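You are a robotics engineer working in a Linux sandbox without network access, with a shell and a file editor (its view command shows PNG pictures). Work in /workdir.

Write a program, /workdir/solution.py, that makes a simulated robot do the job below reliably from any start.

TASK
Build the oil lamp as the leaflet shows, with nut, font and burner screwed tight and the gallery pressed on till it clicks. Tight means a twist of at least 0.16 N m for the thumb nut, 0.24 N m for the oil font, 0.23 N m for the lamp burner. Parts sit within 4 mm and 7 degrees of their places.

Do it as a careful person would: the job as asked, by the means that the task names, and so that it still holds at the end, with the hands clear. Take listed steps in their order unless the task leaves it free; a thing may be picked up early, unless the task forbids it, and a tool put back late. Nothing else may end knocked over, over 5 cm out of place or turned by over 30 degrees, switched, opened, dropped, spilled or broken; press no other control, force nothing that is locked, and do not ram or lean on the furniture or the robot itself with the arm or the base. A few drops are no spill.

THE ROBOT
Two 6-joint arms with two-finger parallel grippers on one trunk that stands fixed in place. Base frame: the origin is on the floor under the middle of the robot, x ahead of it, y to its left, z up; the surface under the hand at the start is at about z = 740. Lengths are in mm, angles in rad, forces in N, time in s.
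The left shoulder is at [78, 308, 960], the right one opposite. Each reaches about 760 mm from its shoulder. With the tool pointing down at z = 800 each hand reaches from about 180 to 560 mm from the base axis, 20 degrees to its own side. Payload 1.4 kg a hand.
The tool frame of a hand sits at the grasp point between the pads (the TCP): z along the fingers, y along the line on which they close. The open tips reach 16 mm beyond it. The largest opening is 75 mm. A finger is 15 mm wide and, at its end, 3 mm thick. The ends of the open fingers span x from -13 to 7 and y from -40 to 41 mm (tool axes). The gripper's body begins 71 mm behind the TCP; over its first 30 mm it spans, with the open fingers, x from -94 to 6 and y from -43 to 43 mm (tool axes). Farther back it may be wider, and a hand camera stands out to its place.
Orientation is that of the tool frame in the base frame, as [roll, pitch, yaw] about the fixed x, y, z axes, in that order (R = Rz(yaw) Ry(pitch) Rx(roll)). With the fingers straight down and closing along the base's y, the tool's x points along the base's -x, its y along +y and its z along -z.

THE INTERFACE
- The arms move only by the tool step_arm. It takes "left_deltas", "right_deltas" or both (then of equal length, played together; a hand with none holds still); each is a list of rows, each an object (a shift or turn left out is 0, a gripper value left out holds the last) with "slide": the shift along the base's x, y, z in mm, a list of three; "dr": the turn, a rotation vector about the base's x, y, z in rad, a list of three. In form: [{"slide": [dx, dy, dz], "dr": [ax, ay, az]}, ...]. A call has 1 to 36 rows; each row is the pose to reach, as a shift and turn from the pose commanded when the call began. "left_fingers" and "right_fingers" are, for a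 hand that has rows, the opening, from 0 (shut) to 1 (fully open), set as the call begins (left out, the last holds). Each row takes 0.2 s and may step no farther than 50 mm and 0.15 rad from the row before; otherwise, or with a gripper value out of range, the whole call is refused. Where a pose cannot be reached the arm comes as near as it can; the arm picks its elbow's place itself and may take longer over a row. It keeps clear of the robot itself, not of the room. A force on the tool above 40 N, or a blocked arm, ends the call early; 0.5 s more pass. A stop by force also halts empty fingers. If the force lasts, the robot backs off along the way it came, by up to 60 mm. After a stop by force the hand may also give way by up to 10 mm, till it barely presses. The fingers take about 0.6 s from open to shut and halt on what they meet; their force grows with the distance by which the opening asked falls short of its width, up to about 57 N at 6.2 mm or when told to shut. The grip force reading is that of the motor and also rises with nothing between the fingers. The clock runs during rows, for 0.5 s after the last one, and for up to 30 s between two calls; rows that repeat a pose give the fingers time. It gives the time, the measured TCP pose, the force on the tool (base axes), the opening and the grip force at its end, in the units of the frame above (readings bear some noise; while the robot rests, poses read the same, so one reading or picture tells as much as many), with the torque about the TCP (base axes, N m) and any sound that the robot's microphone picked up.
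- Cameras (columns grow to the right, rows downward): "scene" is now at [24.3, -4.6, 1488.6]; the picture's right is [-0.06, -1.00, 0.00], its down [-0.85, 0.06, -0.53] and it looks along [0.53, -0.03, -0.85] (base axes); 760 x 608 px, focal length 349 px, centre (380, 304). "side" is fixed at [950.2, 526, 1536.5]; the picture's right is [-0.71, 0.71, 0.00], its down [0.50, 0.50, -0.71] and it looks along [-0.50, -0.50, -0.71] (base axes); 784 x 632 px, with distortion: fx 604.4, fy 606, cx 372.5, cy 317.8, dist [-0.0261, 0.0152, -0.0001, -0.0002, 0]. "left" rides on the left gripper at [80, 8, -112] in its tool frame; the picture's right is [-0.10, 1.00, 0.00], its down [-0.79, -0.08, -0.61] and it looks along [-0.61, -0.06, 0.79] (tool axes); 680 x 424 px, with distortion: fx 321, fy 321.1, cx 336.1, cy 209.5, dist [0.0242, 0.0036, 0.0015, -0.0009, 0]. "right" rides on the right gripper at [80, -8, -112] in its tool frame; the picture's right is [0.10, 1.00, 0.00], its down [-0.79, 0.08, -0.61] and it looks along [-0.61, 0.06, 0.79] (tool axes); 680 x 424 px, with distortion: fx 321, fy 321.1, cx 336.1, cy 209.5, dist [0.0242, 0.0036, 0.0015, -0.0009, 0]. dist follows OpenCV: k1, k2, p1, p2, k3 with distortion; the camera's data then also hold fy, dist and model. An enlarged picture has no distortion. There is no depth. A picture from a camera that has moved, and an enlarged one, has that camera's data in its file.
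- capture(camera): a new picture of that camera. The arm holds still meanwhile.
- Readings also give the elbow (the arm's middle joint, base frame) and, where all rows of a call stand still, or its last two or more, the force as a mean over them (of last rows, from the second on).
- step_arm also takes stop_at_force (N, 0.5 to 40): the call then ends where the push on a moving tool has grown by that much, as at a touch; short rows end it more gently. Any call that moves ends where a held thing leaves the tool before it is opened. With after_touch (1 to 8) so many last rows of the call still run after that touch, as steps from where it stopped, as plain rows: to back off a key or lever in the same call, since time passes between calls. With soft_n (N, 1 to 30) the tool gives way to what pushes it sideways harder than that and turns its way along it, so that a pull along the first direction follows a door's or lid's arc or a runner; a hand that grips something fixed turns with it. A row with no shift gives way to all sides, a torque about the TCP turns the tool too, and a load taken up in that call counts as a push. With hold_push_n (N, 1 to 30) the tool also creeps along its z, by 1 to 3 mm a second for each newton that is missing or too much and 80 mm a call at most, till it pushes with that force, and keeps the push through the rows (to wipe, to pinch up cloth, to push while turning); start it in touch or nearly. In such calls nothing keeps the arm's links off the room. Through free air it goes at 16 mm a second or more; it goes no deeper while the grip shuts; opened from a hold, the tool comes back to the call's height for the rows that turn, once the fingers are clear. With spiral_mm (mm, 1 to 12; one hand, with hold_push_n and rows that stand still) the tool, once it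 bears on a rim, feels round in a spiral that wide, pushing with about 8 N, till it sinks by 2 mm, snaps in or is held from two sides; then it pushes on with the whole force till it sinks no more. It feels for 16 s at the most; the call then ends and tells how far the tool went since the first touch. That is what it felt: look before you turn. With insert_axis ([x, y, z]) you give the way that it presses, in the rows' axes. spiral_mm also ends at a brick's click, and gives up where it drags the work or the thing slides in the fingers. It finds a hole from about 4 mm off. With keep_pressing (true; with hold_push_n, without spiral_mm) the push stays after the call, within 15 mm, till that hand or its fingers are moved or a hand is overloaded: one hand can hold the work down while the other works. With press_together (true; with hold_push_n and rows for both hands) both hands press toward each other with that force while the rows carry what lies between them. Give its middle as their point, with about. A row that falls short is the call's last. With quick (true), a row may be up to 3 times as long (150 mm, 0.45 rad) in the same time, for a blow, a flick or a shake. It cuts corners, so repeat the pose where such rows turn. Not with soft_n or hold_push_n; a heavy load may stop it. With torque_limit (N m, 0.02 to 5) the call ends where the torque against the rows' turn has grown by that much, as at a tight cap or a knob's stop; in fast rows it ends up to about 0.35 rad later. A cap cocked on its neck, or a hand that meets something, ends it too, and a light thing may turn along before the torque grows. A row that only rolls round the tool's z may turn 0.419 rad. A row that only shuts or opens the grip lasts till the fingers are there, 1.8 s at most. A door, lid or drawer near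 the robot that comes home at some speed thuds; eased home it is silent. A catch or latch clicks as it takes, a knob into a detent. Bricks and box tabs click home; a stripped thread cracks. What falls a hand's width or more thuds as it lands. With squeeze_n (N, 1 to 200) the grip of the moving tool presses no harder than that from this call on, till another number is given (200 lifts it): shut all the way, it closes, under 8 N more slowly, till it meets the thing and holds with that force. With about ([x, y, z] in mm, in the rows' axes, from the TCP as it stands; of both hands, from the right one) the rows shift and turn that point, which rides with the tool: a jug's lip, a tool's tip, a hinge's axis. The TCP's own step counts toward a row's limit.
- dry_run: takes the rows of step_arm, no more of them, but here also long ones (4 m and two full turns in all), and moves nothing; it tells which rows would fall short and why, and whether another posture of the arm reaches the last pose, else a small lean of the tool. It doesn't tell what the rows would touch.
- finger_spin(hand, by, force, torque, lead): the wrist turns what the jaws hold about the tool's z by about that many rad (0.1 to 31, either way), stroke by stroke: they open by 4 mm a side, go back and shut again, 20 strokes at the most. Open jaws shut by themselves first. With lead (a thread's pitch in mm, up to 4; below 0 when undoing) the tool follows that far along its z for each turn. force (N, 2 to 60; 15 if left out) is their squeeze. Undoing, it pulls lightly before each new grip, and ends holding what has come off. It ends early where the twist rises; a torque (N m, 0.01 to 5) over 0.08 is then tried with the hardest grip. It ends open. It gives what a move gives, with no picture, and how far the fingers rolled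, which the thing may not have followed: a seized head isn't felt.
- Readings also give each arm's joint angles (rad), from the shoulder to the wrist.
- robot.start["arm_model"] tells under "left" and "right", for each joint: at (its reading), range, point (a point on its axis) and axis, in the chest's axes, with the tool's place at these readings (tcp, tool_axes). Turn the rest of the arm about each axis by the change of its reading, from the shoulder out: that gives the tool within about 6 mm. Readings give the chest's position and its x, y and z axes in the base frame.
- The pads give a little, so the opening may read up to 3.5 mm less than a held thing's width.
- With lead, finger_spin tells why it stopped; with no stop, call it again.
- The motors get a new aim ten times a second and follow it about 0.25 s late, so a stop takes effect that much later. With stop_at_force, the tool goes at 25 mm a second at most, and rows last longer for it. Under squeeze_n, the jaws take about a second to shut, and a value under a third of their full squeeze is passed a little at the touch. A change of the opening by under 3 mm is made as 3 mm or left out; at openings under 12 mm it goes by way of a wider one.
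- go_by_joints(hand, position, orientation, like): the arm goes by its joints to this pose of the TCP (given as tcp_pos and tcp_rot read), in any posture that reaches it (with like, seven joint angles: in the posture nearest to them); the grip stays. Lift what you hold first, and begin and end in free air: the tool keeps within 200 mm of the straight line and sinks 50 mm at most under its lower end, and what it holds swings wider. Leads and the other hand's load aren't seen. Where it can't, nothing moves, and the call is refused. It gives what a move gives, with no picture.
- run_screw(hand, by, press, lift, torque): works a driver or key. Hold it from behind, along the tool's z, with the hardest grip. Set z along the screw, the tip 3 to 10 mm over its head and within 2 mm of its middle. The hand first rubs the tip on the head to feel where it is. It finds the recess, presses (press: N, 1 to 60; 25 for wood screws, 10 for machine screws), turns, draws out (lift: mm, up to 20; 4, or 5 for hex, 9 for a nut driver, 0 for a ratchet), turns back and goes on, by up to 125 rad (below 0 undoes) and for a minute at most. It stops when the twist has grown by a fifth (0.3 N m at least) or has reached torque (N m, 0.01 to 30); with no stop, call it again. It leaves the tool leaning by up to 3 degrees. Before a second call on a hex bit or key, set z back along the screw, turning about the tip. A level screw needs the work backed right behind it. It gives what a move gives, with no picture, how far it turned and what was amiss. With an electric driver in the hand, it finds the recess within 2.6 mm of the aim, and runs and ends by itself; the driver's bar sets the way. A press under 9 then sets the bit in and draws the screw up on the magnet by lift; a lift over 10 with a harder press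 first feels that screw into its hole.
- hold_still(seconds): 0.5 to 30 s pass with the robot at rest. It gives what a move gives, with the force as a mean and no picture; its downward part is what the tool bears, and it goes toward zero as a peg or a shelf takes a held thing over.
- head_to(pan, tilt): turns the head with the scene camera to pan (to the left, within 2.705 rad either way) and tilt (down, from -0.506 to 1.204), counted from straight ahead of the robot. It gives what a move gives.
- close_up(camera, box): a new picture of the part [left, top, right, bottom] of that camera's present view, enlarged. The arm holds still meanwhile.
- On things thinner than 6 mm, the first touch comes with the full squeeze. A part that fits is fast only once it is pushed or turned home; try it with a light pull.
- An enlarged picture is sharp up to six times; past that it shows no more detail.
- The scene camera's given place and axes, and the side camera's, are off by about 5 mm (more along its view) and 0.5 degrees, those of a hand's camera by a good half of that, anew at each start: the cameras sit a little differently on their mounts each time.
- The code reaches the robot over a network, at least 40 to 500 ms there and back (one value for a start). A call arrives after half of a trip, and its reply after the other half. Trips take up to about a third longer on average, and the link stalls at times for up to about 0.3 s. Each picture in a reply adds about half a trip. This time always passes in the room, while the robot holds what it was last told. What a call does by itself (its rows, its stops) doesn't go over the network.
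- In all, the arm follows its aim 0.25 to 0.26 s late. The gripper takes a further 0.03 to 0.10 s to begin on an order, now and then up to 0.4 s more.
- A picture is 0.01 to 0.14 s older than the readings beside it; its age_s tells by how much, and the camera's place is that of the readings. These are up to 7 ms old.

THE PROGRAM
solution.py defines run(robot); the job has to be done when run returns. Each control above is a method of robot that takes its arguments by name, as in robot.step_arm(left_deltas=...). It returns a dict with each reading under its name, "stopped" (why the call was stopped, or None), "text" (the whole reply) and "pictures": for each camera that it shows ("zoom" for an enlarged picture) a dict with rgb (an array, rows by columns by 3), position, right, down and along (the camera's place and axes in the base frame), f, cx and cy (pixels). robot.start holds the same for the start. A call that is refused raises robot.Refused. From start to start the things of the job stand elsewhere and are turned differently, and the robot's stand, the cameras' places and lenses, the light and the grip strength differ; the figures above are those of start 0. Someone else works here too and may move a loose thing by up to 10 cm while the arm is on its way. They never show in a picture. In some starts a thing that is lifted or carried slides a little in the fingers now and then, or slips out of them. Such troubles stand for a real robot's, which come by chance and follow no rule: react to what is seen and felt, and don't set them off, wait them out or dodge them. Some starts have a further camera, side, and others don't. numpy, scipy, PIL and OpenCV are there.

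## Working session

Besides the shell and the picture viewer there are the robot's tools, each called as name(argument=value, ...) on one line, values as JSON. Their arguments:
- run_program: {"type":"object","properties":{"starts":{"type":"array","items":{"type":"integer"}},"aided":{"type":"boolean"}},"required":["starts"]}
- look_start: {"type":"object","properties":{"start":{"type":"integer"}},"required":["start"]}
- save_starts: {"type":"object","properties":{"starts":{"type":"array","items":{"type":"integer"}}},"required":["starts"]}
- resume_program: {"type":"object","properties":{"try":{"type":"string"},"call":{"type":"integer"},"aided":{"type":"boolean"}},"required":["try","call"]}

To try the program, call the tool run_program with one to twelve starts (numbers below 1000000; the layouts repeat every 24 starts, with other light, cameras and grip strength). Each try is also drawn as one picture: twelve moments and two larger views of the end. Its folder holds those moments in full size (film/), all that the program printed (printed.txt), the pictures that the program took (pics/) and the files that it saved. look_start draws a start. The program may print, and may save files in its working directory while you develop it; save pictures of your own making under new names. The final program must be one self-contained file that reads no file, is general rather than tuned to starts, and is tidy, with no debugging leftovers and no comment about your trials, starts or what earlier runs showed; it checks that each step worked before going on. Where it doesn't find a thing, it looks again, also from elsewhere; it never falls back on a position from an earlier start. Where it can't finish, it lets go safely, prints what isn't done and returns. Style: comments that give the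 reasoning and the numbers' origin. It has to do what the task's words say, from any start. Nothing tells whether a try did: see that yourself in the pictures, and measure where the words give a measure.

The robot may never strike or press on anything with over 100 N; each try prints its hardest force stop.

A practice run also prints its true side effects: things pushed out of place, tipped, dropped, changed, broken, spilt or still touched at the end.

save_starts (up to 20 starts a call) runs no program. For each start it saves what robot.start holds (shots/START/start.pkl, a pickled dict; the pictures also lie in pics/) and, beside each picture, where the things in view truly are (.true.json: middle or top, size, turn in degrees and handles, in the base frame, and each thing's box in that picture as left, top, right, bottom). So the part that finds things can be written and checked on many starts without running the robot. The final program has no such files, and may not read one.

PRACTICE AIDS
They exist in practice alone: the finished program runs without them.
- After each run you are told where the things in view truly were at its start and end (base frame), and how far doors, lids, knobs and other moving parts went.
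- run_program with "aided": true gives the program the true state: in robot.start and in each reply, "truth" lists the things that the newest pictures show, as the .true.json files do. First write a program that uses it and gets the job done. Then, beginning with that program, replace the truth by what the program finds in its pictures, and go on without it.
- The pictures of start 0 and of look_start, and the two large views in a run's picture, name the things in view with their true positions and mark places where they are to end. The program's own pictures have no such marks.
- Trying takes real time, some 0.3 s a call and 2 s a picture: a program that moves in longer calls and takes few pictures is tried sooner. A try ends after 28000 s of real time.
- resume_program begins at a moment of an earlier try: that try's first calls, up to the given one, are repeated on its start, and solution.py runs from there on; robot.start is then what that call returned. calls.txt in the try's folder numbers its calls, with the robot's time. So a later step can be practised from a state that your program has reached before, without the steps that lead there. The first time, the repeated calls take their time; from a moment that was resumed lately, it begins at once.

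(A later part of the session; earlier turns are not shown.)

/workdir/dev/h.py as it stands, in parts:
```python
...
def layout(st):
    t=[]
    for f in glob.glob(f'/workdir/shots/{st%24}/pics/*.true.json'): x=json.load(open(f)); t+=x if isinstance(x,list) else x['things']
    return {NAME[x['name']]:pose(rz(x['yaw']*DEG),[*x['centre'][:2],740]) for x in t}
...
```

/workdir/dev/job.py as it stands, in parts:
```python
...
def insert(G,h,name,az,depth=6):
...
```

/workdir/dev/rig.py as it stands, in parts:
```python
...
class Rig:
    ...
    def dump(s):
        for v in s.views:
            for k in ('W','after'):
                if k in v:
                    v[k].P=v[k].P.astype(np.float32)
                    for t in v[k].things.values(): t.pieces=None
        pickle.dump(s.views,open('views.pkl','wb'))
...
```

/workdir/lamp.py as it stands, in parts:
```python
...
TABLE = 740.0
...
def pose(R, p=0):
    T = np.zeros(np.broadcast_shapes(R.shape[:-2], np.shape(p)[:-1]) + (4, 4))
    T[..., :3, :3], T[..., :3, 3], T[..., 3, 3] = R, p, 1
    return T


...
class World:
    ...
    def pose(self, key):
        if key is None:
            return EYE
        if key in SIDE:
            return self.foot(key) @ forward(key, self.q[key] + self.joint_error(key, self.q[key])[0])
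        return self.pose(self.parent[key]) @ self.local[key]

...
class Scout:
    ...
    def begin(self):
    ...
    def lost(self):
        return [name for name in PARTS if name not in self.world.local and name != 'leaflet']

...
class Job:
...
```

```bash
cd /workdir; cat src/7_rig.py; sed -n '/def strokes/,$p' src/9_planner.py
```

```text
# ---------------------------------------------------------------------------- moving and looking

FRICTION_LAG = 0.003        # rad by which a joint stops short of its command


def stated_pose(reply, hand):
    return pose(Rotation.from_euler('xyz', reply[hand + '_tcp_rot']).as_matrix(), reply[hand + '_tcp_pos'])


def between(A, B, steps):
    """The poses of a straight move from A to B, without A."""
    return [nudge(A, difference(B, A) * (k + 1) / steps) for k in range(steps)]


def steps_for(A, B, mm, rad):
    x = difference(B, A)
    return int(max(norm(x[3:]) / mm, norm(x[:3]) / rad)) + 1


class Rig:
    """The robot's controls, in terms of true poses."""

    def __init__(self, robot):
        self.robot = robot
        self.lens = {camera: View.of(camera, robot.start['pictures'][camera]) for camera in ('scene', *SIDE)}
        self.command = {hand: stated_pose(robot.start, hand) for hand in SIDE}
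        self.world = World({hand: inv(self.command[hand]) @ self.lens[hand].stated for hand in SIDE})
        self.table = None
        self.bias = {hand: np.zeros(6) for hand in SIDE}
        self.calibrated, self.clicked = set(), False
        self.note(robot.start)

    def note(self, reply):
        self.reply = reply
        for hand in SIDE:
            self.world.move_arm(hand, inverse(hand, stated_pose(reply, hand)))
            self.world.width[hand] = reply[hand + '_grip_width']

    def call(self, control, **arguments):
        try:
            reply = getattr(self.robot, control)(**arguments)
        except self.robot.Refused as refusal:
            raise Trouble(f'{control} was refused: {refusal}') from refusal
        self.clicked |= any('heard' in line and ('snap' in line or 'click' in line)
                            for line in reply.get('text', '').splitlines())
        if 'left_tcp_pos' in reply:
            self.note(reply)
        return reply

    def held(self, hand):
        return next(iter(self.world.borne_by(hand)), None)

    def balls(self, hand, opening=None):
        load = [part_balls(name, self.world.local[name]) for name in self.world.borne_by(hand)]
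        return np.vstack(load + [hand_balls(self.world, hand, opening or self.world.width[hand])])

    def space(self, hand, skip=()):
        return Space(self.world, self.table, hand, skip)

    def take_over(self, hand):
        """Rows count from the robot's last command, which isn't known after a stop. A move by
        the joints to where the hand is makes it known again."""
        self.command[hand] = stated_pose(self.reply, hand)
        self.bias[hand] = np.zeros(6)
        self.call('go_by_joints', hand=hand, position=list(self.reply[hand + '_tcp_pos']),
                  orientation=list(self.reply[hand + '_tcp_rot']), like=list(self.reply[hand + '_joint angles']))

    def send(self, hand, poses, opening=None, **options):
        """Commands tool poses as the robot reads them."""
        rows = []
        for A, B in zip([self.command[hand], *poses], poses):
            rows += between(A, B, steps_for(A, B, 49, 0.148))
        if opening is not None:
            options[hand + '_fingers'] = float(np.clip(opening / 75, 0, 1))
        for first in range(0, len(rows), 36):
            chunk = rows[first:first + 36]
            deltas = [difference(T, self.command[hand]).tolist() for T in chunk]
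            reply = self.call('step_arm', **{hand + '_deltas': [{'dr': x[:3], 'slide': x[3:]} for x in deltas]},
                              **options)
            self.command[hand] = chunk[-1]
            stop = reply['stopped'] or ('it was out of reach' if 'out of reach' in reply['text'] else None)
            if stop:
                self.take_over(hand)
                if 'left the tool' in stop and self.held(hand):
                    self.world.lose(self.held(hand))
                raise Trouble(f'the {hand} arm stopped: {stop}')

    def aim(self, hand, q, before, push, point):
        """The command that brings the soft joints to q, against friction and the load's weight,
        and makes a point of the tool push down with so many N."""
        torques = joint_torques(hand, q, [0, 0, -push], point) - self.world.load_torques(hand, q)
        lag = FRICTION_LAG * np.clip((q - before) / 0.0008, -1, 1)
        return (q + self.bias[hand] + lag + torques / STIFFNESS).clip(LOWEST + 0.01, HIGHEST - 0.01)

    def follow(self, hand, path, push=0.0, point=TIPS, **options):
        """Leads the joints through some readings, one a row."""
        steps = zip(path, [self.world.q[hand], *path], np.broadcast_to(push, len(path)))
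        self.send(hand, [forward(hand, self.aim(hand, *step, point)) for step in steps], **options)

    def sweep(self, hand, postures, pace=50, **options):
        """Straight joint moves that ease in and out, at up to pace mm a row."""
        path = []
        for a, b in zip([self.world.q[hand], *postures], postures):
            tools = forward(hand, np.linspace(a, b, 9))
            count = sum(max(norm(x[3:]) / pace, norm(x[:3]) / 0.15) for x in map(difference, tools[1:], tools))
            t = np.linspace(0, 1, int(1.3 * count) + 2)[1:, None]
            path += list(a + (b - a) * (t + 3 * t ** 2 - 2 * t ** 3) / 2)
        self.follow(hand, path, **options)

    def way(self, hand, start, goals, opening=None, margin=24):
        """The postures that lead round all obstacles to a goal, or to the first of some that the
        hand can get to."""
        space, balls = self.space(hand), self.balls(hand, opening)
        for goal in np.atleast_2d(goals)[:30:5]:
            for share in (1, 0.35):
                path = space.route(start, goal, balls, share * margin)
                if path is not None:
                    return path
        raise Trouble(f'the {hand} arm finds no way')

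    def travel(self, hand, goals, opening=None, margin=24):
        """Goes that way; with a load, at half the pace. If need be, an idle arm makes room."""
        other = OTHER[hand]
        try:
            path = self.way(hand, self.world.q[hand], goals, opening, margin)
        except Trouble:
            if self.parked(other) or self.held(other):
                raise
            self.sweep(other, self.way(other, self.world.q[other], PARKED))
            path = self.way(hand, self.world.q[hand], goals, opening, margin)
        self.sweep(hand, path, 25 if self.held(hand) else 50, opening=opening)

    def hop(self, hand, T, height):
        """Lifts a heavy load, carries it and sets it down at the tool pose T, all in one call: the
        arm gives by up to 100 mm under it, and at rest the robot takes that for being blocked."""
        world, part = self.world, PARTS[self.held(hand)]
        stops = [self.reading_for(hand, U) for U in (up(height) @ world.pose(hand), up(height) @ T, T)]
        postures = np.array([world.q[hand], stops[0], *self.way(hand, *stops[:2], margin=45), stops[2]])
        lengths = norm(np.diff(postures, axis=0) * SWING)
        lengths[[0, -1]] = lengths.sum() / 6        # up and down, it goes slowly
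        along = np.r_[0, np.cumsum(lengths)] / lengths.sum()
        path = np.transpose([np.interp(np.arange(-2, 31) / 27, along, column) for column in postures.T])
        resting = np.r_[0.7, 0.4, 0.15, np.zeros(26), 0.15, 0.4, 0.7, 1]     # the table's share of the weight
        self.follow(hand, path, 9.81 * part.kg * resting, apply(world.local[self.held(hand)], part.mass_centre))

    def park(self, hand):
        if not self.parked(hand):
            self.travel(hand, PARKED)

    def parked(self, hand):
        return np.abs(self.world.q[hand] - PARKED).max() < 0.05

    def reading_for(self, hand, T):
        q = self.world.reading_for(hand, T)
        if not in_range(q, 0.01):
            raise Trouble(f'the {hand} arm falls short')
        return q

    def glide(self, hand, T, pace=15, **options):
        """Moves the tool straight to a true pose, at so many mm a row."""
        A, B = forward(hand, self.world.q[hand]), forward(hand, self.reading_for(hand, T))
        self.follow(hand, inverse(hand, np.array(between(A, B, steps_for(A, B, pace, 0.08)))), **options)

    def settle(self, hand, T, point, within, tries=6):
        """Brings a point of the tool to where it is in the pose T. Each call ends a few mrad
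        off at random, so it tries again, and learns what the misses have in common."""
        for _ in range(tries):
            miss = norm((apply(T, point) - apply(self.world.pose(hand), point)) * [1, 1, 0.6])
            if miss < within:
                return
            goal = self.reading_for(hand, T)
            self.glide(hand, T, pace=4)
            gain = 0.5 if miss < 4 else 0.25
            self.bias[hand] = (self.bias[hand] + gain * (goal - self.world.q[hand])).clip(-0.025, 0.025)

    def fingers(self, hand, opening, squeeze=200):
        """Opens or shuts the grip where the hand is, and ends any push of the arm."""
        self.follow(hand, [self.world.q[hand]] * 3, opening=opening, squeeze_n=squeeze)

    def back_off(self, hand):
        """Draws an empty hand away from what it is near, along the freest of some lines."""
        tool = self.world.pose(hand)
        back, top = -tool[:3, 2], EYE[2, :3]
        ways = unit(np.array([back + 0.3 * top, back, top, back * [1, 1, 0] + 0.1 * top, tool[:3, 0]]))
        steps = np.array([4, 9, 15, 22, 30, 40, 50])
        readings = self.space(hand).readings(shift(steps[:, None, None] * ways) @ tool)
        gaps = self.space(hand).clearance(readings, self.balls(hand), 12)
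        merit = np.where(in_range(readings), gaps + 4 * gaps.clip(None, 2), -20).sum(0) - np.arange(len(ways))
        best = merit.argmax()
        reached = steps[np.cumprod(in_range(readings[:, best])) > 0]
        if len(reached):
            self.glide(hand, shift(reached[-1] * ways[best]) @ tool)

    def picture(self, camera, point=None, radius=None):
        """The camera's whole view, or so many mm round a point enlarged."""
        if point is None:
            view = View.of(camera, self.call('capture', camera=camera)['pictures'][camera])
        else:
            lens = self.lens[camera]
            X = apply(inv(self.world.eye(lens)), point)
            half = lens.size * np.clip(radius * lens.f[0] / max(X[2], 1) / lens.size[1], 1 / 12, 1 / 2)
            middle = lens.project(X).clip(half, lens.size - half)
            box = np.r_[middle - half, middle + half].tolist()
            view = View.of(camera, self.call('close_up', camera=camera, box=box)['pictures']['zoom'])
        if camera in SIDE:
            self.world.move_arm(camera, inverse(camera, view.stated @ inv(self.world.mount[camera])))
        return view

    def look(self, camera, point=None, radius=None):
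        return self.world.observe(self.picture(camera, point, radius))


    def strokes(self, name):
        """The hand and the lean that can turn a part farthest at a go, and the azimuths of that arc."""
        world, grip = self.world, PARTS[name].grips[0]
        options = []
        for hand in SIDE:
            space, balls = self.rig.space(hand, [OTHER[hand], name]), hand_balls(world, hand, grip.opening)
            azimuths = heading(hand, world.middle(name)) + np.arange(2, -2, -0.1)
            for tilt in np.arange(0, 50, 5) * DEG:
                tools = grip.tool(world.pose(name), azimuths, tilt)
                free = space.room(np.array([tools, up(25) @ tools]), balls) > 0
                ends = np.flatnonzero(np.diff(np.r_[0, free, 0])).reshape(-1, 2)
                options += [(0.1 * (last - first) - 2 * tilt + self.whim(()) / 5, hand, tilt, azimuths[first:last])
                            for first, last in ends]
        if not options:
            raise Trouble(f'no hand can turn the {name}')
        return max(options, key=lambda option: option[0])[1:]

    def watch_postures(self, hand, point, tool):
        """For the idle hand, to see a point from the side while the other goes down to a pose;
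        the best first. Across the worker's line of sight it shows what the worker cannot tell."""
        space = self.rig.space(hand)
        space.make_way(self.world.reading_for(OTHER[hand], tool))
        postures, choices = space.viewpoints(point, [270, 320, 380, 440], [0.2, 0.35, 0.5], 30)
        azimuth, far, elevation, roll = choices.T
        cost = (np.abs(np.abs(wrap(azimuth - azimuth_of(tool))) - 1.3) + np.abs(far - 330) / 400 + elevation
                + 0.1 * np.abs(roll) + 0.1 * norm(postures - self.world.q[hand])
                + (0.4 - SIDE[hand] * np.sin(azimuth)).clip(0))        # on its own side, it is out of the way
        return postures[np.argsort(cost + self.whim(len(cost)) / 10)]
```

save_starts(starts=[19,20,21,22,23])

```text
shots/19: start.pkl, pics/000_scene.true.json, pics/000_right.true.json, pics/000_left.true.json, pics/000_side.true.json
shots/20: start.pkl, pics/000_scene.true.json, pics/000_right.true.json, pics/000_left.true.json, pics/000_side.true.json
shots/21: start.pkl, pics/000_scene.true.json, pics/000_right.true.json, pics/000_left.true.json, pics/000_side.true.json
shots/22: start.pkl, pics/000_scene.true.json, pics/000_right.true.json, pics/000_left.true.json, pics/000_side.true.json
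shots/23: start.pkl, pics/000_scene.true.json, pics/000_right.true.json, pics/000_left.true.json, pics/000_side.true.json
```

```bash
cd /workdir; cat dev/wrap.py; cat src/8_scout.py; ls -la dev/*.pkl; du -sh runs; df -h . | tail -1
```

```text
"""dev wrapper round lamp.py: logs, snapshots, checkpoints"""
import os; os.environ['OPENBLAS_NUM_THREADS']='1'
import sys,pickle,copy,traceback,time,importlib.util,shutil
shutil.copy('/workdir/lamp.py','lamp_used.py')
spec=importlib.util.spec_from_file_location('lamp','lamp_used.py'); lamp=importlib.util.module_from_spec(spec); sys.modules['lamp']=lamp; spec.loader.exec_module(lamp)
from lamp import *
np.set_printoptions(precision=1,suppress=True,linewidth=200); cv2.setNumThreads(1)
NAME={'lamp base':'base','foot dome':'dome','black ring':'black ring','lamp stem':'stem','brass ring':'brass ring','glass bead':'bead','brass cup':'cup','shade holder':'holder','round wick':'wick','flame spreader':'spreader','glass chimney':'chimney','lamp shade':'shade','shade crown':'crown','thumb nut':'nut','oil font':'font','lamp burner':'burner'}
class S: calls=0; pics=0; truth={}; t=0; job=None; stop=None; hook=None; cpu=0
LOG=open('log.txt','w'); SNAP=open('snaps.pkl','wb')
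def log(*a): print(f'{S.calls:4d} {S.t:5.0f}',*a,file=LOG,flush=True)
def where(skip=2):
    return '/'.join(f.name for f in traceback.extract_stack()[:-skip] if 'lamp_used' in f.filename and f.name not in('attempt','build','run','<listcomp>','<lambda>'))
class Spy:
    def __init__(s,robot): s.r=robot; s.start=robot.start; s.Refused=robot.Refused
    def __getattr__(s,k):
        def f(**kw):
            S.calls+=1; r=getattr(s.r,k)(**kw); S.t=r.get('time_s',S.t); S.pics+=len(r.get('pictures') or {})
            for t in r.get('truth',[]): S.truth[NAME.get(t['name'],t['name'])]=t
            if k=='step_arm':
                h='left' if 'left_deltas' in kw else 'right'; extra=[l for l in r['text'].split('\n') if l and not l.startswith(('left_','right_','time','chest','head','left joints','right joints','truth'))]
                log('  mv',h[0],len(kw[h+'_deltas']),where(),'F',np.array(r[h+'_force']),'Mz',r[h+'_ft_torque'][2],'w',r[h+'_grip_width'],r[h+'_grasp_force'],*extra)
            return r
        return f
def terr(W,n):
    t=S.truth.get(n)
    if t is None or n not in W.local: return ''
    return f"err {W.middle(n)-t['centre']} tilt {tilt_of(W.pose(n))/DEG:.1f}/{t['tilt']}"
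def light(W):
    c=copy.copy(W); c.P=W.P.astype(np.float32)
    for k in('error','local','parent','q','width','play'): setattr(c,k,copy.deepcopy(getattr(W,k)))
    return c
def patch(cls,name):
    def deco(f):
        old=getattr(cls,name); setattr(cls,name,lambda *a,**k:f(old,*a,**k))
    return deco
@patch(Rig,'picture')
def _(old,s,*a,**k):
    v=old(s,*a,**k); v.number=S.calls; return v
@patch(World,'observe')
def _(old,W,view,names=None,least=1):
    b=light(W); r=old(W,view,names,least); w=where(); a=light(W); a.P=None
    pickle.dump(dict(n=S.calls,pic=view.number,cam=view.camera,tag=w,W=b,after=a,names=names,shares=r,truth=dict(S.truth)),SNAP); SNAP.flush()
    d={n:W.middle(n)-b.middle(n) for n in r}
    log(f'LOOK#{view.number}',view.camera,w,' '.join(f'{n[:5]}:{x:.2f}' for n,x in r.items()),'| max move',max([(round(float(norm(x)),1),n) for n,x in d.items()],default=''),*[f'| {n} {np.round(W.on_lamp(n)[:3,3],1)} {W.on_lamp(n)[:2,2]/DEG}' for n in r if W.parent[n] in SIDE and n!='base' and norm(W.on_lamp(n)[:2,3])<30])
    return r
@patch(Job,'pick')
def _(old,J,n,plan):
    H=despun(plan.hold); log('PICK',n,plan.hand,f'tilt {np.arctan2(H[0,2],-H[2,2])/DEG:.0f} merit {plan.merit:.1f} rise {plan.rise:.0f}',J.world.pose(n)[:3,3],terr(J.world,n)); old(J,n,plan)
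    log('HELD',n,(J.world.local[n]@plan.hold)[:3,3],rotvec((J.world.local[n]@plan.hold)[:3,:3])/DEG,terr(J.world,n))
@patch(Rig,'settle')
def _(old,R,h,T,point,within,tries=6):
    c=S.calls; old(R,h,T,point,within,tries); log('  settled',S.calls-c,apply(T,point)-apply(R.world.pose(h),point),'bias',R.bias[h]*1e3)
@patch(Job,'turn')
def _(old,J,h,n,*a):
    a0=azimuth_of(J.world.pose(h)); k=len(J.felt); r=old(J,h,n,*a); t=S.truth.get(n,{}); b=S.truth.get('base',{})
    log('TURN',n,r,np.round(np.array(J.felt[k:])*100).astype(int),f'med {np.median(J.felt[:30]):.2f}',f'{(a0-azimuth_of(J.world.pose(h))+.5)%(2*np.pi)-.5:.2f} z {J.world.local[n][2,3]:.1f} yaw {yaw_of(J.world.pose(n))/DEG:.0f} true',t.get('foot_top_z'),t.get('yaw'),'base',b.get('centre'),b.get('yaw'),b.get('tilt')); return r
@patch(Job,'inspect')
def _(old,J,h,n):
    old(J,h,n); T=J.world.on_lamp(n); log('SITS',n,T[:3,3]-[0,0,PARTS[n].seat],T[:2,2]/DEG,terr(J.world,n),'base',terr(J.world,'base'))
@patch(Job,'attempt')
def _(old,J,step,*a):
    r=old(J,step,*a); tag=a[0] if a else step.__name__; log('==== DONE' if r else '==== FAILED',tag,f'cpu {time.process_time():.0f}')
    robot,J.rig.robot=J.rig.robot,None; rep=J.rig.reply; J.rig.reply={k:v for k,v in rep.items() if k!='pictures'}
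    lens=J.rig.lens; J.rig.lens={c:View(v.camera,v.stated,v.f,v.c,v.rgb[...,:0]) for c,v in lens.items()}
    pickle.dump((J,S.calls),open(f'cp_{tag}.pkl','wb')); J.rig.robot=robot
    if tag==S.stop: raise SystemExit
    return r
import fcntl,gc,resource
START=int(os.getcwd().split('start')[-1].split('_')[0]) if 'start' in os.getcwd() else 0
RNG=np.random.default_rng(START); DROPS={}
if START>=1008: DROPS={n:int(RNG.integers(2)) for k,n in enumerate(ORDER) if RNG.random()<(0.25 if k<6 else 0.45)}
log('DROPS',DROPS)
@patch(Rig,'follow')
def _(old,R,h,path,*a,**k):
    n=R.held(h); w=where()
    if n in DROPS and 'put_on' in w and 'travel' in w:
        if DROPS[n] and 'bring_near' in w: return old(R,h,path,*a,**k)
        del DROPS[n]; j=int(RNG.uniform(0.1,1)*(len(path)-1))+1; old(R,h,path[:j]); T=R.world.on_lamp(n)[:3,3]
        old(R,h,(list(path[j:j+2])+[path[min(j+1,len(path)-1)]]*2),opening=R.world.width[h]+20); R.world.lose(n); R.call('hold_still',seconds=1)
        raise Trouble(f'FORCED drop of {n} at {T}')
    return old(R,h,path,*a,**k)
_find=lamp.find
def find_(world,table,views,names,*a,**k):
    f=None
    if len(views)>2 and names:
        f=open(f'/tmp/slot{START%3}','w'); fcntl.flock(f,fcntl.LOCK_EX)
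    try: r=_find(world,table,views,names,*a,**k)
    finally:
        if f:
            for v in views: v.smaller={}; v.__dict__.pop('edge_maps',None); v.__dict__.pop('gradient',None)
            f.close()
    if names and len(names)<10: log('FIND',where(),names,{n:(round(float(q),2),terr(world,n)) for n,q in r.items()})
    return r
lamp.find=find_
@patch(Search,'guesses')
def _(old,s,n,point,within):
    t=time.process_time(); r=old(s,n,point,within); log(f'GUESS#{s.view.number}',n,where(),point,f'cpu {time.process_time()-t:.0f}',[(round(float(q),2),int(tilt_of(T)/DEG),f) for q,T,f in r[:6]],'true',S.truth.get(n,{}).get('centre'),S.truth.get(n,{}).get('tilt')); 
    W=light(s.world); pickle.dump(dict(n=S.calls,pic=s.view.number,cam=s.view.camera,tag=where()+'/guess',W=W,after=W,names=[n],shares={},truth=dict(S.truth),point=point),SNAP); return r
@patch(Search,'confirm')
def _(old,s,n,T,floor,ray):
    r=old(s,n,T,floor,ray); log(f'  confirm#{s.view.number} {r[0]:.2f} tilt {tilt_of(T)/DEG:.0f}>{tilt_of(r[1])/DEG:.0f}',floor,apply(r[1],PARTS[n].middle)); return r
@patch(Scout,'examine')
def _(old,s,n,point):
    r=old(s,n,point); log('EXAMINED',n,r,terr(s.world,n),S.truth.get(n,{}).get('centre')); return r
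def say(*a):
    if a[0].startswith('Trouble'):
        w='/'.join(f.name for f in traceback.extract_tb(sys.exc_info()[2])[1:] if 'lamp_used' in f.filename); print(S.calls,*a,'@',w); log('!!!!',*a,'@',w)
    elif not a[0].endswith('is on.'): print(*a)
lamp.print=say
def go(robot,stop=None,resume=None):
    S.stop=stop
    try:
        if resume is None: return lamp.run(Spy(robot))
        J,S.calls=pickle.load(open(resume,'rb')); J.rig.robot=Spy(robot); J.rig.note(robot.start); tag=resume.split('cp_')[1][:-4]
        for h in SIDE: J.rig.take_over(h)
        if tag=='prepare': J.attempt(J.site_base)
        for n in ORDER[ORDER.index(tag)+1 if tag in ORDER else 0:]:
            if not J.attempt(J.add,n): break
            J.done.append(n)
        J.attempt(J.finish)
    except SystemExit: pass
    finally: print('calls',S.calls,'t',S.t,'MB',resource.getrusage(0).ru_maxrss//1000)
# ---------------------------------------------------------------------------- keeping track

class Scout:
    """Finds the things, and keeps checking that they are where they should be."""

    def __init__(self, rig):
        self.rig, self.world = rig, rig.world
        self.doubted = set()        # they seem gone, but are kept clear of till the next survey
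        self.barren = []            # (name, point) that this survey has examined in vain

    def begin(self):
        rig = self.rig
        for hand in SIDE:
            rig.take_over(hand)
            rig.sweep(hand, [PARKED], opening=75)
        rig.call('head_to', pan=0.0, tilt=1.0)
        whole = rig.lens['scene'] = rig.picture('scene')
        rig.table = Table(whole)
        find(self.world, rig.table, [whole], ['leaflet'], least=0.3)
        for radius in (210, 185, 240):
            if self.lost():
                find(self.world, rig.table, self.tiles(radius), self.lost())

    def lost(self):
        return [name for name in PARTS if name not in self.world.local and name != 'leaflet']

    def tiles(self, radius=210):
        """The table top in eight enlarged pictures, which overlap."""
        table = self.rig.table
        xy = grid([-0.5, 0.5], [-0.75, -0.25, 0.25, 0.75]) * table.half
        return [self.rig.picture('scene', point, radius) for point in apply(table.T, joined(xy, 20))]

    def close_look(self, camera, name):
        return self.rig.look(camera, self.world.middle(name), PARTS[name].reach + 40)

    def calibrate(self, hand):
        """Learns an arm's errors by viewing the known things from seven unlike postures. Till then
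        the hand may be 40 mm from where it is read, so it stays high."""
        rig, world = self.rig, self.world
        points = np.array([world.middle(name) for name in world.local if name != 'leaflet'])
        space = rig.space(hand)
        postures = np.vstack([space.viewpoints(point, [300, 380], [0.7, 1.0, 1.3], 80)[0]
                              for point in points[np.argsort(distance(hand, points))[:10:2]]])
        X = moved(np.linalg.inv(forward(hand, postures) @ world.mount[hand]), joined(points, 0))[..., :3]
        counts = (rig.lens[hand].inside(X, 30) & (X[..., 1] < 0) & (norm(X) < 550)).sum(1)
        postures = postures[np.argsort(-counts)[:max((counts >= 5).sum(), 40)]]
        novelty, good = np.full(len(postures), 9.0), 0
        for _ in range(14):
            posture = postures[novelty.argmax()]
            novelty = np.minimum(novelty, norm(postures - posture))
            rig.travel(hand, posture, margin=70)
            good += fitting(world.observe(rig.picture(hand), least=4)) >= 4
            if good == 7:
                return rig.park(hand)
        raise Trouble(f'the {hand} camera does not show the things')

    def check(self, camera, name=None, close=False):
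        """Takes a picture to see that all is in its place. The thing that is wanted must show in
        it, or else in an enlarged one. At other things that seem gone, the head looks closely."""
        shares = self.close_look(camera, name) if close else self.rig.look(camera)
        if name and shares.get(name, 0) < SEEN:
            self.world.jostle(name, 1.5)
            if self.close_look(camera, name).get(name, 0) < SEEN:
                self.doubted.add(name)
                raise Trouble(f'the {name} is not where it should be')
        for other in self.world.borne_by(None):
            if other not in ('leaflet', name) and shares.get(other, 1) < 0.3:
                self.world.stray(other, 2)
                if self.close_look('scene', other).get(other, 1) < 0.4:
                    self.doubted.add(other)
                    raise Trouble(f'the {other} is no longer where it was')

    def survey(self):
        """Checks all that is on the table, and looks for what is gone: with the head, then on
        the lamp, then with the hands from other sides."""
        rig, world = self.rig, self.world
        for hand in SIDE:
            rig.park(hand)
        tiles = self.tiles()
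        loose = [name for name in world.borne_by(None) if name != 'leaflet']
        for name in loose:
            world.jostle(name, 2)
        results = [world.observe(tile) for tile in tiles]
        for name in loose:
            share = max([shares[name] for shares in results if name in shares], default=1)
            if share < (0.7 if name == 'base' else SEEN):       # the plate's marbling has edges everywhere
                self.doubted.add(name)
        for name in self.doubted - {'base'}:
            world.lose(name)
        if 'base' in self.doubted and 'base' in world.local:
            self.find_lamp(tiles)
        self.doubted.clear()
        self.barren = []
        self.seek(tiles, list(PARTS))
        for name in self.lost():
            self.hunt(name)

    def seek(self, views, names, **where):
        """Examines the likeliest places of lost things in some pictures, then the next likeliest."""
        for _ in range(3):
            wanted = [name for name in self.lost() if name in names]
            found = find(self.world, self.rig.table, views, wanted, fallen=True, barren=self.barren, **where)
            if all([not PARTS[name].seat or self.examine(name, self.world.middle(name)) for name in found]):
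                break

    def find_lamp(self, tiles):
        """Finds the base anew, and takes along what is on it."""
        world = self.world
        before, stack = world.pose('base'), {name: world.local[name] for name in world.borne_by('base')}
        for name in [*stack, 'base']:
            world.forget(name)
        now = world.pose('base') if find(world, self.rig.table, tiles, ['base'], least=0.35) else before
        quarters = round((yaw_of(before) - yaw_of(now)) / (np.pi / 2))
        world.put('base', now @ spin(quarters * np.pi / 2), turn=0.03, side=3)
        for name, T in stack.items():
            world.put(name, world.pose('base') @ T, 'base', turn=0.1, side=0.5, axial=1)

    def view_from(self, hand, point, distances, elevations, dislike=lambda sights: 0):
        """Brings a hand's camera to see a point past the known things, if it can. dislike weighs
        the directions from the point to the camera."""
        rig, world = self.rig, self.world
        rig.park(OTHER[hand])
        postures, choices = rig.space(hand).viewpoints(point, distances, elevations, 30)
        if len(postures):
            eyes = (forward(hand, postures) @ world.mount[hand])[:, :3, 3] - point
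            screens = [piece for name in world.local
                       for piece in placed(PARTS[name].pieces, shift(-point) @ world.pose(name))]
            cost = (0.1 * norm(postures - world.q[hand]) + 0.2 * np.abs(choices[:, 3])
                    - 2 * unhidden(eyes, screens) + dislike(unit(eyes)))
            rig.travel(hand, postures[np.argsort(cost)], 75)
        return len(postures) > 0

    def peer(self, point, radius, elevations, dislike=lambda sights: 0):
        """A Search in a close picture of a point, taken by the nearer hand."""
        rig = self.rig
        for hand in sorted(SIDE, key=lambda hand: distance(hand, point)):
            if self.view_from(hand, point, [260, 330, 400], elevations, dislike):
                rig.look(hand)
                return Search(self.world, rig.table, rig.picture(hand, point, radius))
        return Search(self.world, rig.table, rig.picture('scene', point, radius))

    def examine(self, name, point):
        """Finds out how a part that may have fallen lies near a point, and tells if it is there.
        Many poses look alike from one side, so the likeliest are checked from another, some 37
        degrees off the part's axis: there it shows which end is which."""
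        part = PARTS[name]
        self.world.forget(name)
        first = self.peer(point, part.reach + 50, [0.5, 0.7])
        guesses = first.guesses(name, point, 30)[:12]
        if guesses:
            T, ray = guesses[0][1], unit(first.eye[:3, 3] - point)
            second = self.peer(apply(T, part.middle), part.reach + 50, [0.5, 0.75, 1.0, 1.25], lambda sights:
                               np.abs(np.abs(sights @ T[:3, 2]) - 0.8) + 4 * (sights @ ray - 0.6).clip(0))
            fits = [(before, *second.confirm(name, T, floor, ray)) for before, T, floor in guesses]
            # Both qualities add up to 1.6 or more for a part in plain view. A chance fit to straight
            # lines can come near that, but it floats in the air.
            totals = [before + quality - 0.35 * (not self.propped(name, T)) for before, quality, T in fits]
            if max(totals) > 1.3:
                second.enter(name, fits[np.argmax(totals)][2])
                self.world.observe(second.view, [name])
                return True
        self.barren.append((name, point))
        return False

    def propped(self, name, T):
        """Tells if a part can stay in a pose: at rest on the table, or against another thing."""
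        world, part = self.world, PARTS[name]
        resting = (abs(T[2, 3] - part.lying(T[:3, :3])[2, 3]) < 4 and self.rig.table.margin(T[:2, 3]) > -10
                   and abs(part.resting_tilt(tilt_of(T)) - tilt_of(T)) < 0.15)
        return resting or any(part_gaps(PARTS[other], world.pose(other), part_balls(name, T), 9) < 5
                              for other in world.local if other != 'leaflet')

    def hunt(self, name):
        """Looks for a thing that the head doesn't see lying on the table. It may have slid onto the
        lamp, be caught on something near where it was last, or be hidden from the head."""
        rig, world, part = self.rig, self.world, PARTS[name]
        last, perches = world.last_seen.get(name), []
        if last is not None and part.seat and 'base' in world.local:
            point = world.on_axis((part.seat + world.lamp_top()) / 2)
            for hand in SIDE:
                if norm((last - point)[:2]) < 100 and self.view_from(hand, point, [330, 400], [0.3, 0.5]):
                    rig.look(hand)
                    if self.find_on_lamp(name, rig.picture(hand, point, 120)):
                        return
            perches = [*map(world.on_axis, np.arange(world.lamp_top(), 0, -100)),
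                       *map(world.middle, world.borne_by(None))]
        for point in sorted(perches, key=lambda point: norm((point - last)[:2])):
            if norm((point - last)[:2]) < 150:
                for hand in SIDE:
                    rig.park(hand)
                guesses = Search(world, rig.table, rig.picture('scene', point, 120)).guesses(name, point, 75)
                if guesses and guesses[0][0] > SEEN and self.examine(name, apply(guesses[0][1], part.middle)):
                    return
        points = joined(rig.table.points(250, 110), TABLE)
        for point in points[np.argsort(norm(points - (points.mean(0) if last is None else last)))]:
            for hand in SIDE:
                if self.view_from(hand, point, [330, 400], [0.9, 1.3], lambda sights: -2 * SIDE[hand] * sights[:, 1]):
                    view = rig.picture(hand)
                    world.observe(view)
                    self.seek([view], [name], near=point, within=220)
                    if name in world.local:
                        return

    def find_on_lamp(self, name, view):
        """Looks for a part all along the lamp's axis."""
        world, part = self.world, PARTS[name]
        world.lose(name)
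        lamp, eye = world.pose('base'), world.eye(view)
        screens = [piece for pieces in world.screens(view).values() for piece in pieces]
        coarse = view.coarse(part, norm(lamp[:3, 3] - eye[:3, 3]))
        fits = [best_shift(coarse, eye, part.body, lamp @ up(z), np.array([lamp[:3, 2], eye[:3, 0]]), [9, 9],
                           others=screens) for z in np.arange(part.seat, world.lamp_top() + 10, 15)]
        # Lower than its seat, it is the outline of a part that is on already.
        if self.try_out(name, 'base', fits, view) and world.local[name][2, 3] > part.seat - 4:
            T = Search(world, self.rig.table, view).turn_trim(name, world.pose(name))
            world.put(name, T, 'base', tilt=0.02, turn=0.1, side=0.5, axial=1)
            return True
        world.forget(name)
        return False

    def try_out(self, name, parent, fits, view):
        """Starts from the best three of some (score, pose) in turn, till the part fits the view."""
        for _, T in sorted(fits, key=lambda fit: -fit[0])[:3]:
            self.world.put(name, T, parent, tilt=0.08, turn=0.1, side=2.5, axial=2.5)
            if self.world.observe(view, [name]).get(name, 0) > SEEN + 0.1:
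                return True
        return False

    def check_hold(self, hand):
        """Sees how a part lies in the fingers now: it may have slid, or swung between the pads."""
        rig, world = self.rig, self.world
        name = rig.held(hand)
        part = PARTS[name]
        world.loosen(name, tilt=0.03, turn=0.03, side=1.5, axial=3)
        view = rig.picture(hand, world.middle(name), part.reach + 35)
        if world.observe(view).get(name, 0) > SEEN + 0.1:
            return
        before, tool, eye = world.pose(name), world.pose(hand), world.eye(view)
        pads, coarse = tool @ shift([0, 0, 8]), view.coarse(part, norm(world.middle(name) - eye[:3, 3]))
        fits = [best_shift(coarse, eye, part.pieces, pads @ pose(ry(swing)) @ inv(pads) @ before,
                           tool[:3, [0, 2]].T, [30, 30], others=world.screens(view)[hand])
                for swing in np.arange(-0.8, 0.8, part.turn_step / 2)]
        if not self.try_out(name, hand, fits, view):
            world.put(name, before, hand, tilt=0.05, turn=0.05, side=2, axial=3)
            if world.observe(view).get(name, 0) < SEEN - 0.1:
                raise Trouble(f'the {name} is not to be seen in the fingers')


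-rw-r--r-- 1 agent agent 574932 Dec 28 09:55 dev/cal1.pkl
-rw-r--r-- 1 agent agent  63734 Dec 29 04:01 dev/layouts.pkl
-rw-r--r-- 1 agent agent  39751 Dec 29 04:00 dev/layouts12.pkl
545M	runs
/dev/vda        252G  2.2G   80G   3% /
```

```bash
cd /workdir; cat > solution.py <<'E'
import sys, pickle; sys.path.insert(0,'/workdir/dev'); import wrap
from lamp import *
def run(robot):
    J=Job(robot); J.scout.begin(); W=J.world; tb=J.rig.table
    pickle.dump(({n:pose(W.pose(n)[:3,:3],[*W.pose(n)[:2,3],TABLE]) for n in W.local},tb.T,tb.half),open('layout.pkl','wb'))
    print(J.scout.lost(), 'gallery', W.pose('gallery')[:2,3])
E
```

```text
(no output)
```

run_program(starts=[19,20,21,22,23], aided=true)

```text
start 19: the program crashed; ended at 11 s after 14 calls; force stops 0; side effects: none; picture: runs/035_start19/film.png
truly, at the start (base frame, mm): lamp base middle [582.0, 138.0, 824.0], turned 177.0 degrees; foot dome middle [533.0, 387.0, 750.0], turned -102.0 degrees; black ring middle [389.0, 199.0, 747.0], turned -43.0 degrees; lamp stem middle [457.0, 105.0, 759.0], turned -78.0 degrees; brass ring middle [371.0, 323.0, 746.0], turned 65.0 degrees; glass bead middle [517.0, -65.0, 752.0], turned 85.0 degrees; brass cup middle [428.0, -207.0, 747.0], turned 29.0 degrees; shade holder middle [691.0, -164.0, 753.0], turned 126.0 degrees; round wick middle [584.0, 236.0, 752.0], turned -2.0 degrees; flame spreader middle [399.0, 113.0, 754.0], turned 17.0 degrees; glass chimney middle [720.0, 172.0, 796.0], turned 18.0 degrees; lamp shade middle [752.0, 431.0, 778.0], turned 91.0 degrees; shade crown middle [539.0, -202.0, 749.0], turned -118.0 degrees; thumb nut middle [387.0, 260.0, 746.0], turned -4.0 degrees; oil font middle [494.0, 278.0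, 776.0], turned -107.0 degrees; lamp burner middle [400.0, -88.0, 760.0], turned -61.0 degrees
truly, at the end (base frame, mm): lamp base middle [582.0, 138.0, 824.0], turned 177.0 degrees; foot dome middle [533.0, 387.0, 750.0], turned -102.0 degrees; black ring middle [389.0, 199.0, 747.0], turned -43.0 degrees; lamp stem middle [457.0, 105.0, 759.0], turned -78.0 degrees; brass ring middle [371.0, 323.0, 746.0], turned 65.0 degrees; glass bead middle [517.0, -65.0, 752.0], turned 85.0 degrees; brass cup middle [428.0, -207.0, 747.0], turned 29.0 degrees; shade holder middle [691.0, -164.0, 753.0], turned 126.0 degrees; round wick middle [584.0, 236.0, 752.0], turned -2.0 degrees; flame spreader middle [399.0, 113.0, 754.0], turned 17.0 degrees; glass chimney middle [720.0, 172.0, 796.0], turned 18.0 degrees; lamp shade middle [752.0, 431.0, 778.0], turned 91.0 degrees; shade crown middle [539.0, -202.0, 749.0], turned -118.0 degrees; thumb nut middle [387.0, 260.0, 746.0], turned -4.0 degrees; oil font middle [494.0, 278.0, 776.0], turned -107.0 degrees; lamp burner middle [400.0, -88.0, 760.0], turned -61.0 degrees
Traceback (most recent call last):
  File "solution.py", line 6, in run
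    print(J.scout.lost(), 'gallery', W.pose('gallery')[:2,3])
    ~~~~~^^^^^^^^^^^^^^^^^^^^^^^^^^^^^^^^^^^^^^^^^^^^^^^^^^^^
  File "/workdir/dev/wrap.py", line 107, in say
    if a[0].startswith('Trouble'):
       ^^^^^^^^^^^^^^^
AttributeError: 'list' object has no attribute 'startswith'

start 20: the program crashed; ended at 12 s after 14 calls; force stops 0; side effects: none; picture: runs/035_start20/film.png
truly, at the start (base frame, mm): lamp base middle [399.0, 176.0, 824.0], turned 150.0 degrees; foot dome middle [342.0, 444.0, 750.0], turned -25.0 degrees; black ring middle [413.0, -57.0, 747.0], turned 135.0 degrees; lamp stem middle [512.0, 338.0, 759.0], turned 59.0 degrees; brass ring middle [373.0, 376.0, 746.0], turned 15.0 degrees; glass bead middle [285.0, 38.0, 752.0], turned -165.0 degrees; brass cup middle [313.0, -159.0, 747.0], turned 158.0 degrees; shade holder middle [545.0, -191.0, 753.0], turned 66.0 degrees; round wick middle [553.0, 481.0, 752.0], turned -178.0 degrees; flame spreader middle [347.0, -228.0, 754.0], turned 78.0 degrees; glass chimney middle [589.0, 265.0, 796.0], turned -28.0 degrees; lamp shade middle [542.0, 592.0, 778.0], turned -151.0 degrees; shade crown middle [592.0, 93.0, 749.0], turned 15.0 degrees; thumb nut middle [229.0, 299.0, 746.0], turned 172.0 degrees; oil font middle [242.0, 177.0, 776.0], turned 173.0 degrees; lamp burner middle [482.0, -41.0, 760.0], turned 83.0 degrees
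truly, at the end (base frame, mm): lamp base middle [399.0, 176.0, 824.0], turned 150.0 degrees; foot dome middle [342.0, 444.0, 750.0], turned -25.0 degrees; black ring middle [413.0, -57.0, 747.0], turned 135.0 degrees; lamp stem middle [512.0, 338.0, 759.0], turned 59.0 degrees; brass ring middle [373.0, 376.0, 746.0], turned 15.0 degrees; glass bead middle [285.0, 38.0, 752.0], turned -165.0 degrees; brass cup middle [313.0, -159.0, 747.0], turned 158.0 degrees; shade holder middle [545.0, -191.0, 753.0], turned 66.0 degrees; round wick middle [553.0, 481.0, 752.0], turned -178.0 degrees; flame spreader middle [347.0, -228.0, 754.0], turned 78.0 degrees; glass chimney middle [589.0, 265.0, 796.0], turned -28.0 degrees; lamp shade middle [542.0, 592.0, 778.0], turned -151.0 degrees; shade crown middle [592.0, 93.0, 749.0], turned 15.0 degrees; thumb nut middle [229.0, 299.0, 746.0], turned 172.0 degrees; oil font middle [242.0, 177.0, 776.0], turned 173.0 degrees; lamp burner middle [482.0, -41.0, 760.0], turned 83.0 degrees
Traceback (most recent call last):
  File "solution.py", line 6, in run
    print(J.scout.lost(), 'gallery', W.pose('gallery')[:2,3])
    ~~~~~^^^^^^^^^^^^^^^^^^^^^^^^^^^^^^^^^^^^^^^^^^^^^^^^^^^^
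  File "/workdir/dev/wrap.py", line 107, in say
    if a[0].startswith('Trouble'):
       ^^^^^^^^^^^^^^^
AttributeError: 'list' object has no attribute 'startswith'

start 21: the program crashed; ended at 16 s after 14 calls; force stops 0; side effects: none; picture: runs/035_start21/film.png
truly, at the start (base frame, mm): lamp base middle [535.0, 123.0, 824.0], turned -89.0 degrees; foot dome middle [335.0, 83.0, 750.0], turned 4.0 degrees; black ring middle [414.0, 130.0, 747.0], turned -144.0 degrees; lamp stem middle [664.0, 273.0, 759.0], turned 133.0 degrees; brass ring middle [626.0, 552.0, 746.0], turned -129.0 degrees; glass bead middle [619.0, -164.0, 752.0], turned -86.0 degrees; brass cup middle [348.0, 193.0, 747.0], turned -179.0 degrees; shade holder middle [508.0, -280.0, 753.0], turned -96.0 degrees; round wick middle [565.0, 278.0, 752.0], turned 105.0 degrees; flame spreader middle [515.0, -4.0, 754.0], turned -121.0 degrees; glass chimney middle [377.0, 286.0, 796.0], turned 47.0 degrees; lamp shade middle [469.0, 495.0, 778.0], turned -30.0 degrees; shade crown middle [451.0, -110.0, 749.0], turned -64.0 degrees; thumb nut middle [354.0, 407.0, 746.0], turned 72.0 degrees; oil font middle [713.0, 120.0, 776.0], turned 134.0 degrees; lamp burner middle [339.0, -306.0, 760.0], turned -36.0 degrees
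truly, at the end (base frame, mm): lamp base middle [535.0, 123.0, 824.0], turned -89.0 degrees; foot dome middle [335.0, 83.0, 750.0], turned 4.0 degrees; black ring middle [414.0, 130.0, 747.0], turned -144.0 degrees; lamp stem middle [664.0, 273.0, 759.0], turned 133.0 degrees; brass ring middle [626.0, 552.0, 746.0], turned -129.0 degrees; glass bead middle [619.0, -164.0, 752.0], turned -86.0 degrees; brass cup middle [348.0, 193.0, 747.0], turned -179.0 degrees; shade holder middle [508.0, -280.0, 753.0], turned -96.0 degrees; round wick middle [565.0, 278.0, 752.0], turned 105.0 degrees; flame spreader middle [515.0, -4.0, 754.0], turned -121.0 degrees; glass chimney middle [377.0, 286.0, 796.0], turned 47.0 degrees; lamp shade middle [469.0, 495.0, 778.0], turned -30.0 degrees; shade crown middle [451.0, -110.0, 749.0], turned -64.0 degrees; thumb nut middle [354.0, 407.0, 746.0], turned 72.0 degrees; oil font middle [713.0, 120.0, 776.0], turned 134.0 degrees; lamp burner middle [339.0, -306.0, 760.0], turned -36.0 degrees
Traceback (most recent call last):
  File "solution.py", line 6, in run
    print(J.scout.lost(), 'gallery', W.pose('gallery')[:2,3])
    ~~~~~^^^^^^^^^^^^^^^^^^^^^^^^^^^^^^^^^^^^^^^^^^^^^^^^^^^^
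  File "/workdir/dev/wrap.py", line 107, in say
    if a[0].startswith('Trouble'):
       ^^^^^^^^^^^^^^^
AttributeError: 'list' object has no attribute 'startswith'

start 22: the program crashed; ended at 13 s after 14 calls; force stops 0; side effects: none; picture: runs/035_start22/film.png
truly, at the start (base frame, mm): lamp base middle [647.0, 107.0, 824.0], turned 8.0 degrees; foot dome middle [345.0, 420.0, 750.0], turned 118.0 degrees; black ring middle [373.0, -203.0, 747.0], turned -143.0 degrees; lamp stem middle [344.0, 300.0, 759.0], turned 22.0 degrees; brass ring middle [523.0, 410.0, 746.0], turned 85.0 degrees; glass bead middle [466.0, 116.0, 752.0], turned -22.0 degrees; brass cup middle [481.0, 18.0, 747.0], turned 140.0 degrees; shade holder middle [637.0, -241.0, 753.0], turned -164.0 degrees; round wick middle [487.0, 279.0, 752.0], turned 36.0 degrees; flame spreader middle [438.0, -68.0, 754.0], turned 28.0 degrees; glass chimney middle [693.0, 251.0, 796.0], turned -29.0 degrees; lamp shade middle [723.0, 373.0, 778.0], turned -112.0 degrees; shade crown middle [385.0, 107.0, 749.0], turned 5.0 degrees; thumb nut middle [419.0, 390.0, 746.0], turned -142.0 degrees; oil font middle [578.0, 295.0, 776.0], turned -36.0 degrees; lamp burner middle [329.0, -93.0, 760.0], turned 158.0 degrees
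truly, at the end (base frame, mm): lamp base middle [647.0, 107.0, 824.0], turned 8.0 degrees; foot dome middle [345.0, 420.0, 750.0], turned 118.0 degrees; black ring middle [373.0, -203.0, 747.0], turned -143.0 degrees; lamp stem middle [344.0, 300.0, 759.0], turned 22.0 degrees; brass ring middle [523.0, 410.0, 746.0], turned 85.0 degrees; glass bead middle [466.0, 116.0, 752.0], turned -22.0 degrees; brass cup middle [481.0, 18.0, 747.0], turned 140.0 degrees; shade holder middle [637.0, -241.0, 753.0], turned -164.0 degrees; round wick middle [487.0, 279.0, 752.0], turned 36.0 degrees; flame spreader middle [438.0, -68.0, 754.0], turned 28.0 degrees; glass chimney middle [693.0, 251.0, 796.0], turned -29.0 degrees; lamp shade middle [723.0, 373.0, 778.0], turned -112.0 degrees; shade crown middle [385.0, 107.0, 749.0], turned 5.0 degrees; thumb nut middle [419.0, 390.0, 746.0], turned -142.0 degrees; oil font middle [578.0, 295.0, 776.0], turned -36.0 degrees; lamp burner middle [329.0, -93.0, 760.0], turned 158.0 degrees
Traceback (most recent call last):
  File "solution.py", line 6, in run
    print(J.scout.lost(), 'gallery', W.pose('gallery')[:2,3])
    ~~~~~^^^^^^^^^^^^^^^^^^^^^^^^^^^^^^^^^^^^^^^^^^^^^^^^^^^^
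  File "/workdir/dev/wrap.py", line 107, in say
    if a[0].startswith('Trouble'):
       ^^^^^^^^^^^^^^^
AttributeError: 'list' object has no attribute 'startswith'

start 23: the program crashed; ended at 15 s after 14 calls; force stops 0; side effects: none; picture: runs/035_start23/film.png
truly, at the start (base frame, mm): lamp base middle [501.0, 180.0, 824.0], turned -49.0 degrees; foot dome middle [249.0, 63.0, 750.0], turned 164.0 degrees; black ring middle [458.0, -253.0, 747.0], turned -143.0 degrees; lamp stem middle [410.0, 337.0, 759.0], turned 71.0 degrees; brass ring middle [242.0, 497.0, 746.0], turned -69.0 degrees; glass bead middle [276.0, 306.0, 752.0], turned -169.0 degrees; brass cup middle [287.0, 214.0, 747.0], turned -151.0 degrees; shade holder middle [540.0, -115.0, 753.0], turned 1.0 degrees; round wick middle [536.0, 590.0, 752.0], turned -114.0 degrees; flame spreader middle [281.0, -92.0, 754.0], turned -96.0 degrees; glass chimney middle [248.0, 410.0, 796.0], turned -113.0 degrees; lamp shade middle [368.0, 542.0, 778.0], turned -35.0 degrees; shade crown middle [601.0, 32.0, 749.0], turned 100.0 degrees; thumb nut middle [553.0, 537.0, 746.0], turned 39.0 degrees; oil font middle [514.0, 365.0, 776.0], turned 84.0 degrees; lamp burner middle [362.0, 14.0, 760.0], turned -13.0 degrees
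truly, at the end (base frame, mm): lamp base middle [501.0, 180.0, 824.0], turned -49.0 degrees; foot dome middle [249.0, 63.0, 750.0], turned 164.0 degrees; black ring middle [458.0, -253.0, 747.0], turned -143.0 degrees; lamp stem middle [410.0, 337.0, 759.0], turned 71.0 degrees; brass ring middle [242.0, 497.0, 746.0], turned -69.0 degrees; glass bead middle [276.0, 306.0, 752.0], turned -169.0 degrees; brass cup middle [287.0, 214.0, 747.0], turned -151.0 degrees; shade holder middle [540.0, -115.0, 753.0], turned 1.0 degrees; round wick middle [536.0, 590.0, 752.0], turned -114.0 degrees; flame spreader middle [281.0, -92.0, 754.0], turned -96.0 degrees; glass chimney middle [248.0, 410.0, 796.0], turned -113.0 degrees; lamp shade middle [368.0, 542.0, 778.0], turned -35.0 degrees; shade crown middle [601.0, 32.0, 749.0], turned 100.0 degrees; thumb nut middle [553.0, 537.0, 746.0], turned 39.0 degrees; oil font middle [514.0, 365.0, 776.0], turned 84.0 degrees; lamp burner middle [362.0, 14.0, 760.0], turned -13.0 degrees
Traceback (most recent call last):
  File "solution.py", line 6, in run
    print(J.scout.lost(), 'gallery', W.pose('gallery')[:2,3])
    ~~~~~^^^^^^^^^^^^^^^^^^^^^^^^^^^^^^^^^^^^^^^^^^^^^^^^^^^^
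  File "/workdir/dev/wrap.py", line 107, in say
    if a[0].startswith('Trouble'):
       ^^^^^^^^^^^^^^^
AttributeError: 'list' object has no attribute 'startswith'
```

```bash
cd /workdir; cp dev/lamp_033.py solution.py; cd dev; python - <<'E'
import pickle,glob
LAY=pickle.load(open('layouts.pkl','rb'))
for f in glob.glob('/workdir/runs/03[4-9]_start*/layout.pkl'):
    LAY[int(f.split('start')[1].split('/')[0])%24]=pickle.load(open(f,'rb'))
pickle.dump(LAY,open('layouts.pkl','wb')); print(sorted(LAY))
E
time python fake.py 20
```

```text
[0, 1, 2, 3, 4, 5, 6, 7, 8, 9, 10, 11, 12, 13, 14, 15, 16, 17, 18, 19, 20, 21, 22, 23]
20 ok [] cpu 9 robot 1585s pics 299 strokes 0 site [340.05  60.43] bead/r26 base/l26 dome/l26 black/r26 stem/l26 brass/l26 bead/r26 cup/r26 nut/l26 [l0 4.0] font/r26 [l5 4.0] holde/r26 burne/r26 [l10 2.8] wick/l26 galle/l-10(4) sprea/r26 chimn/l26 shade/l44 crown/l32 ['HIT gallery -1.3 glide/pick/pick', 'HIT gallery -1.4 glide/settle/grasp', 'HIT holder -1.2 glide/lower/put_on', 'HIT holder -1.2 release/put_on/add']
real	0m9.435s
user	0m9.288s
sys	0m0.060s
```

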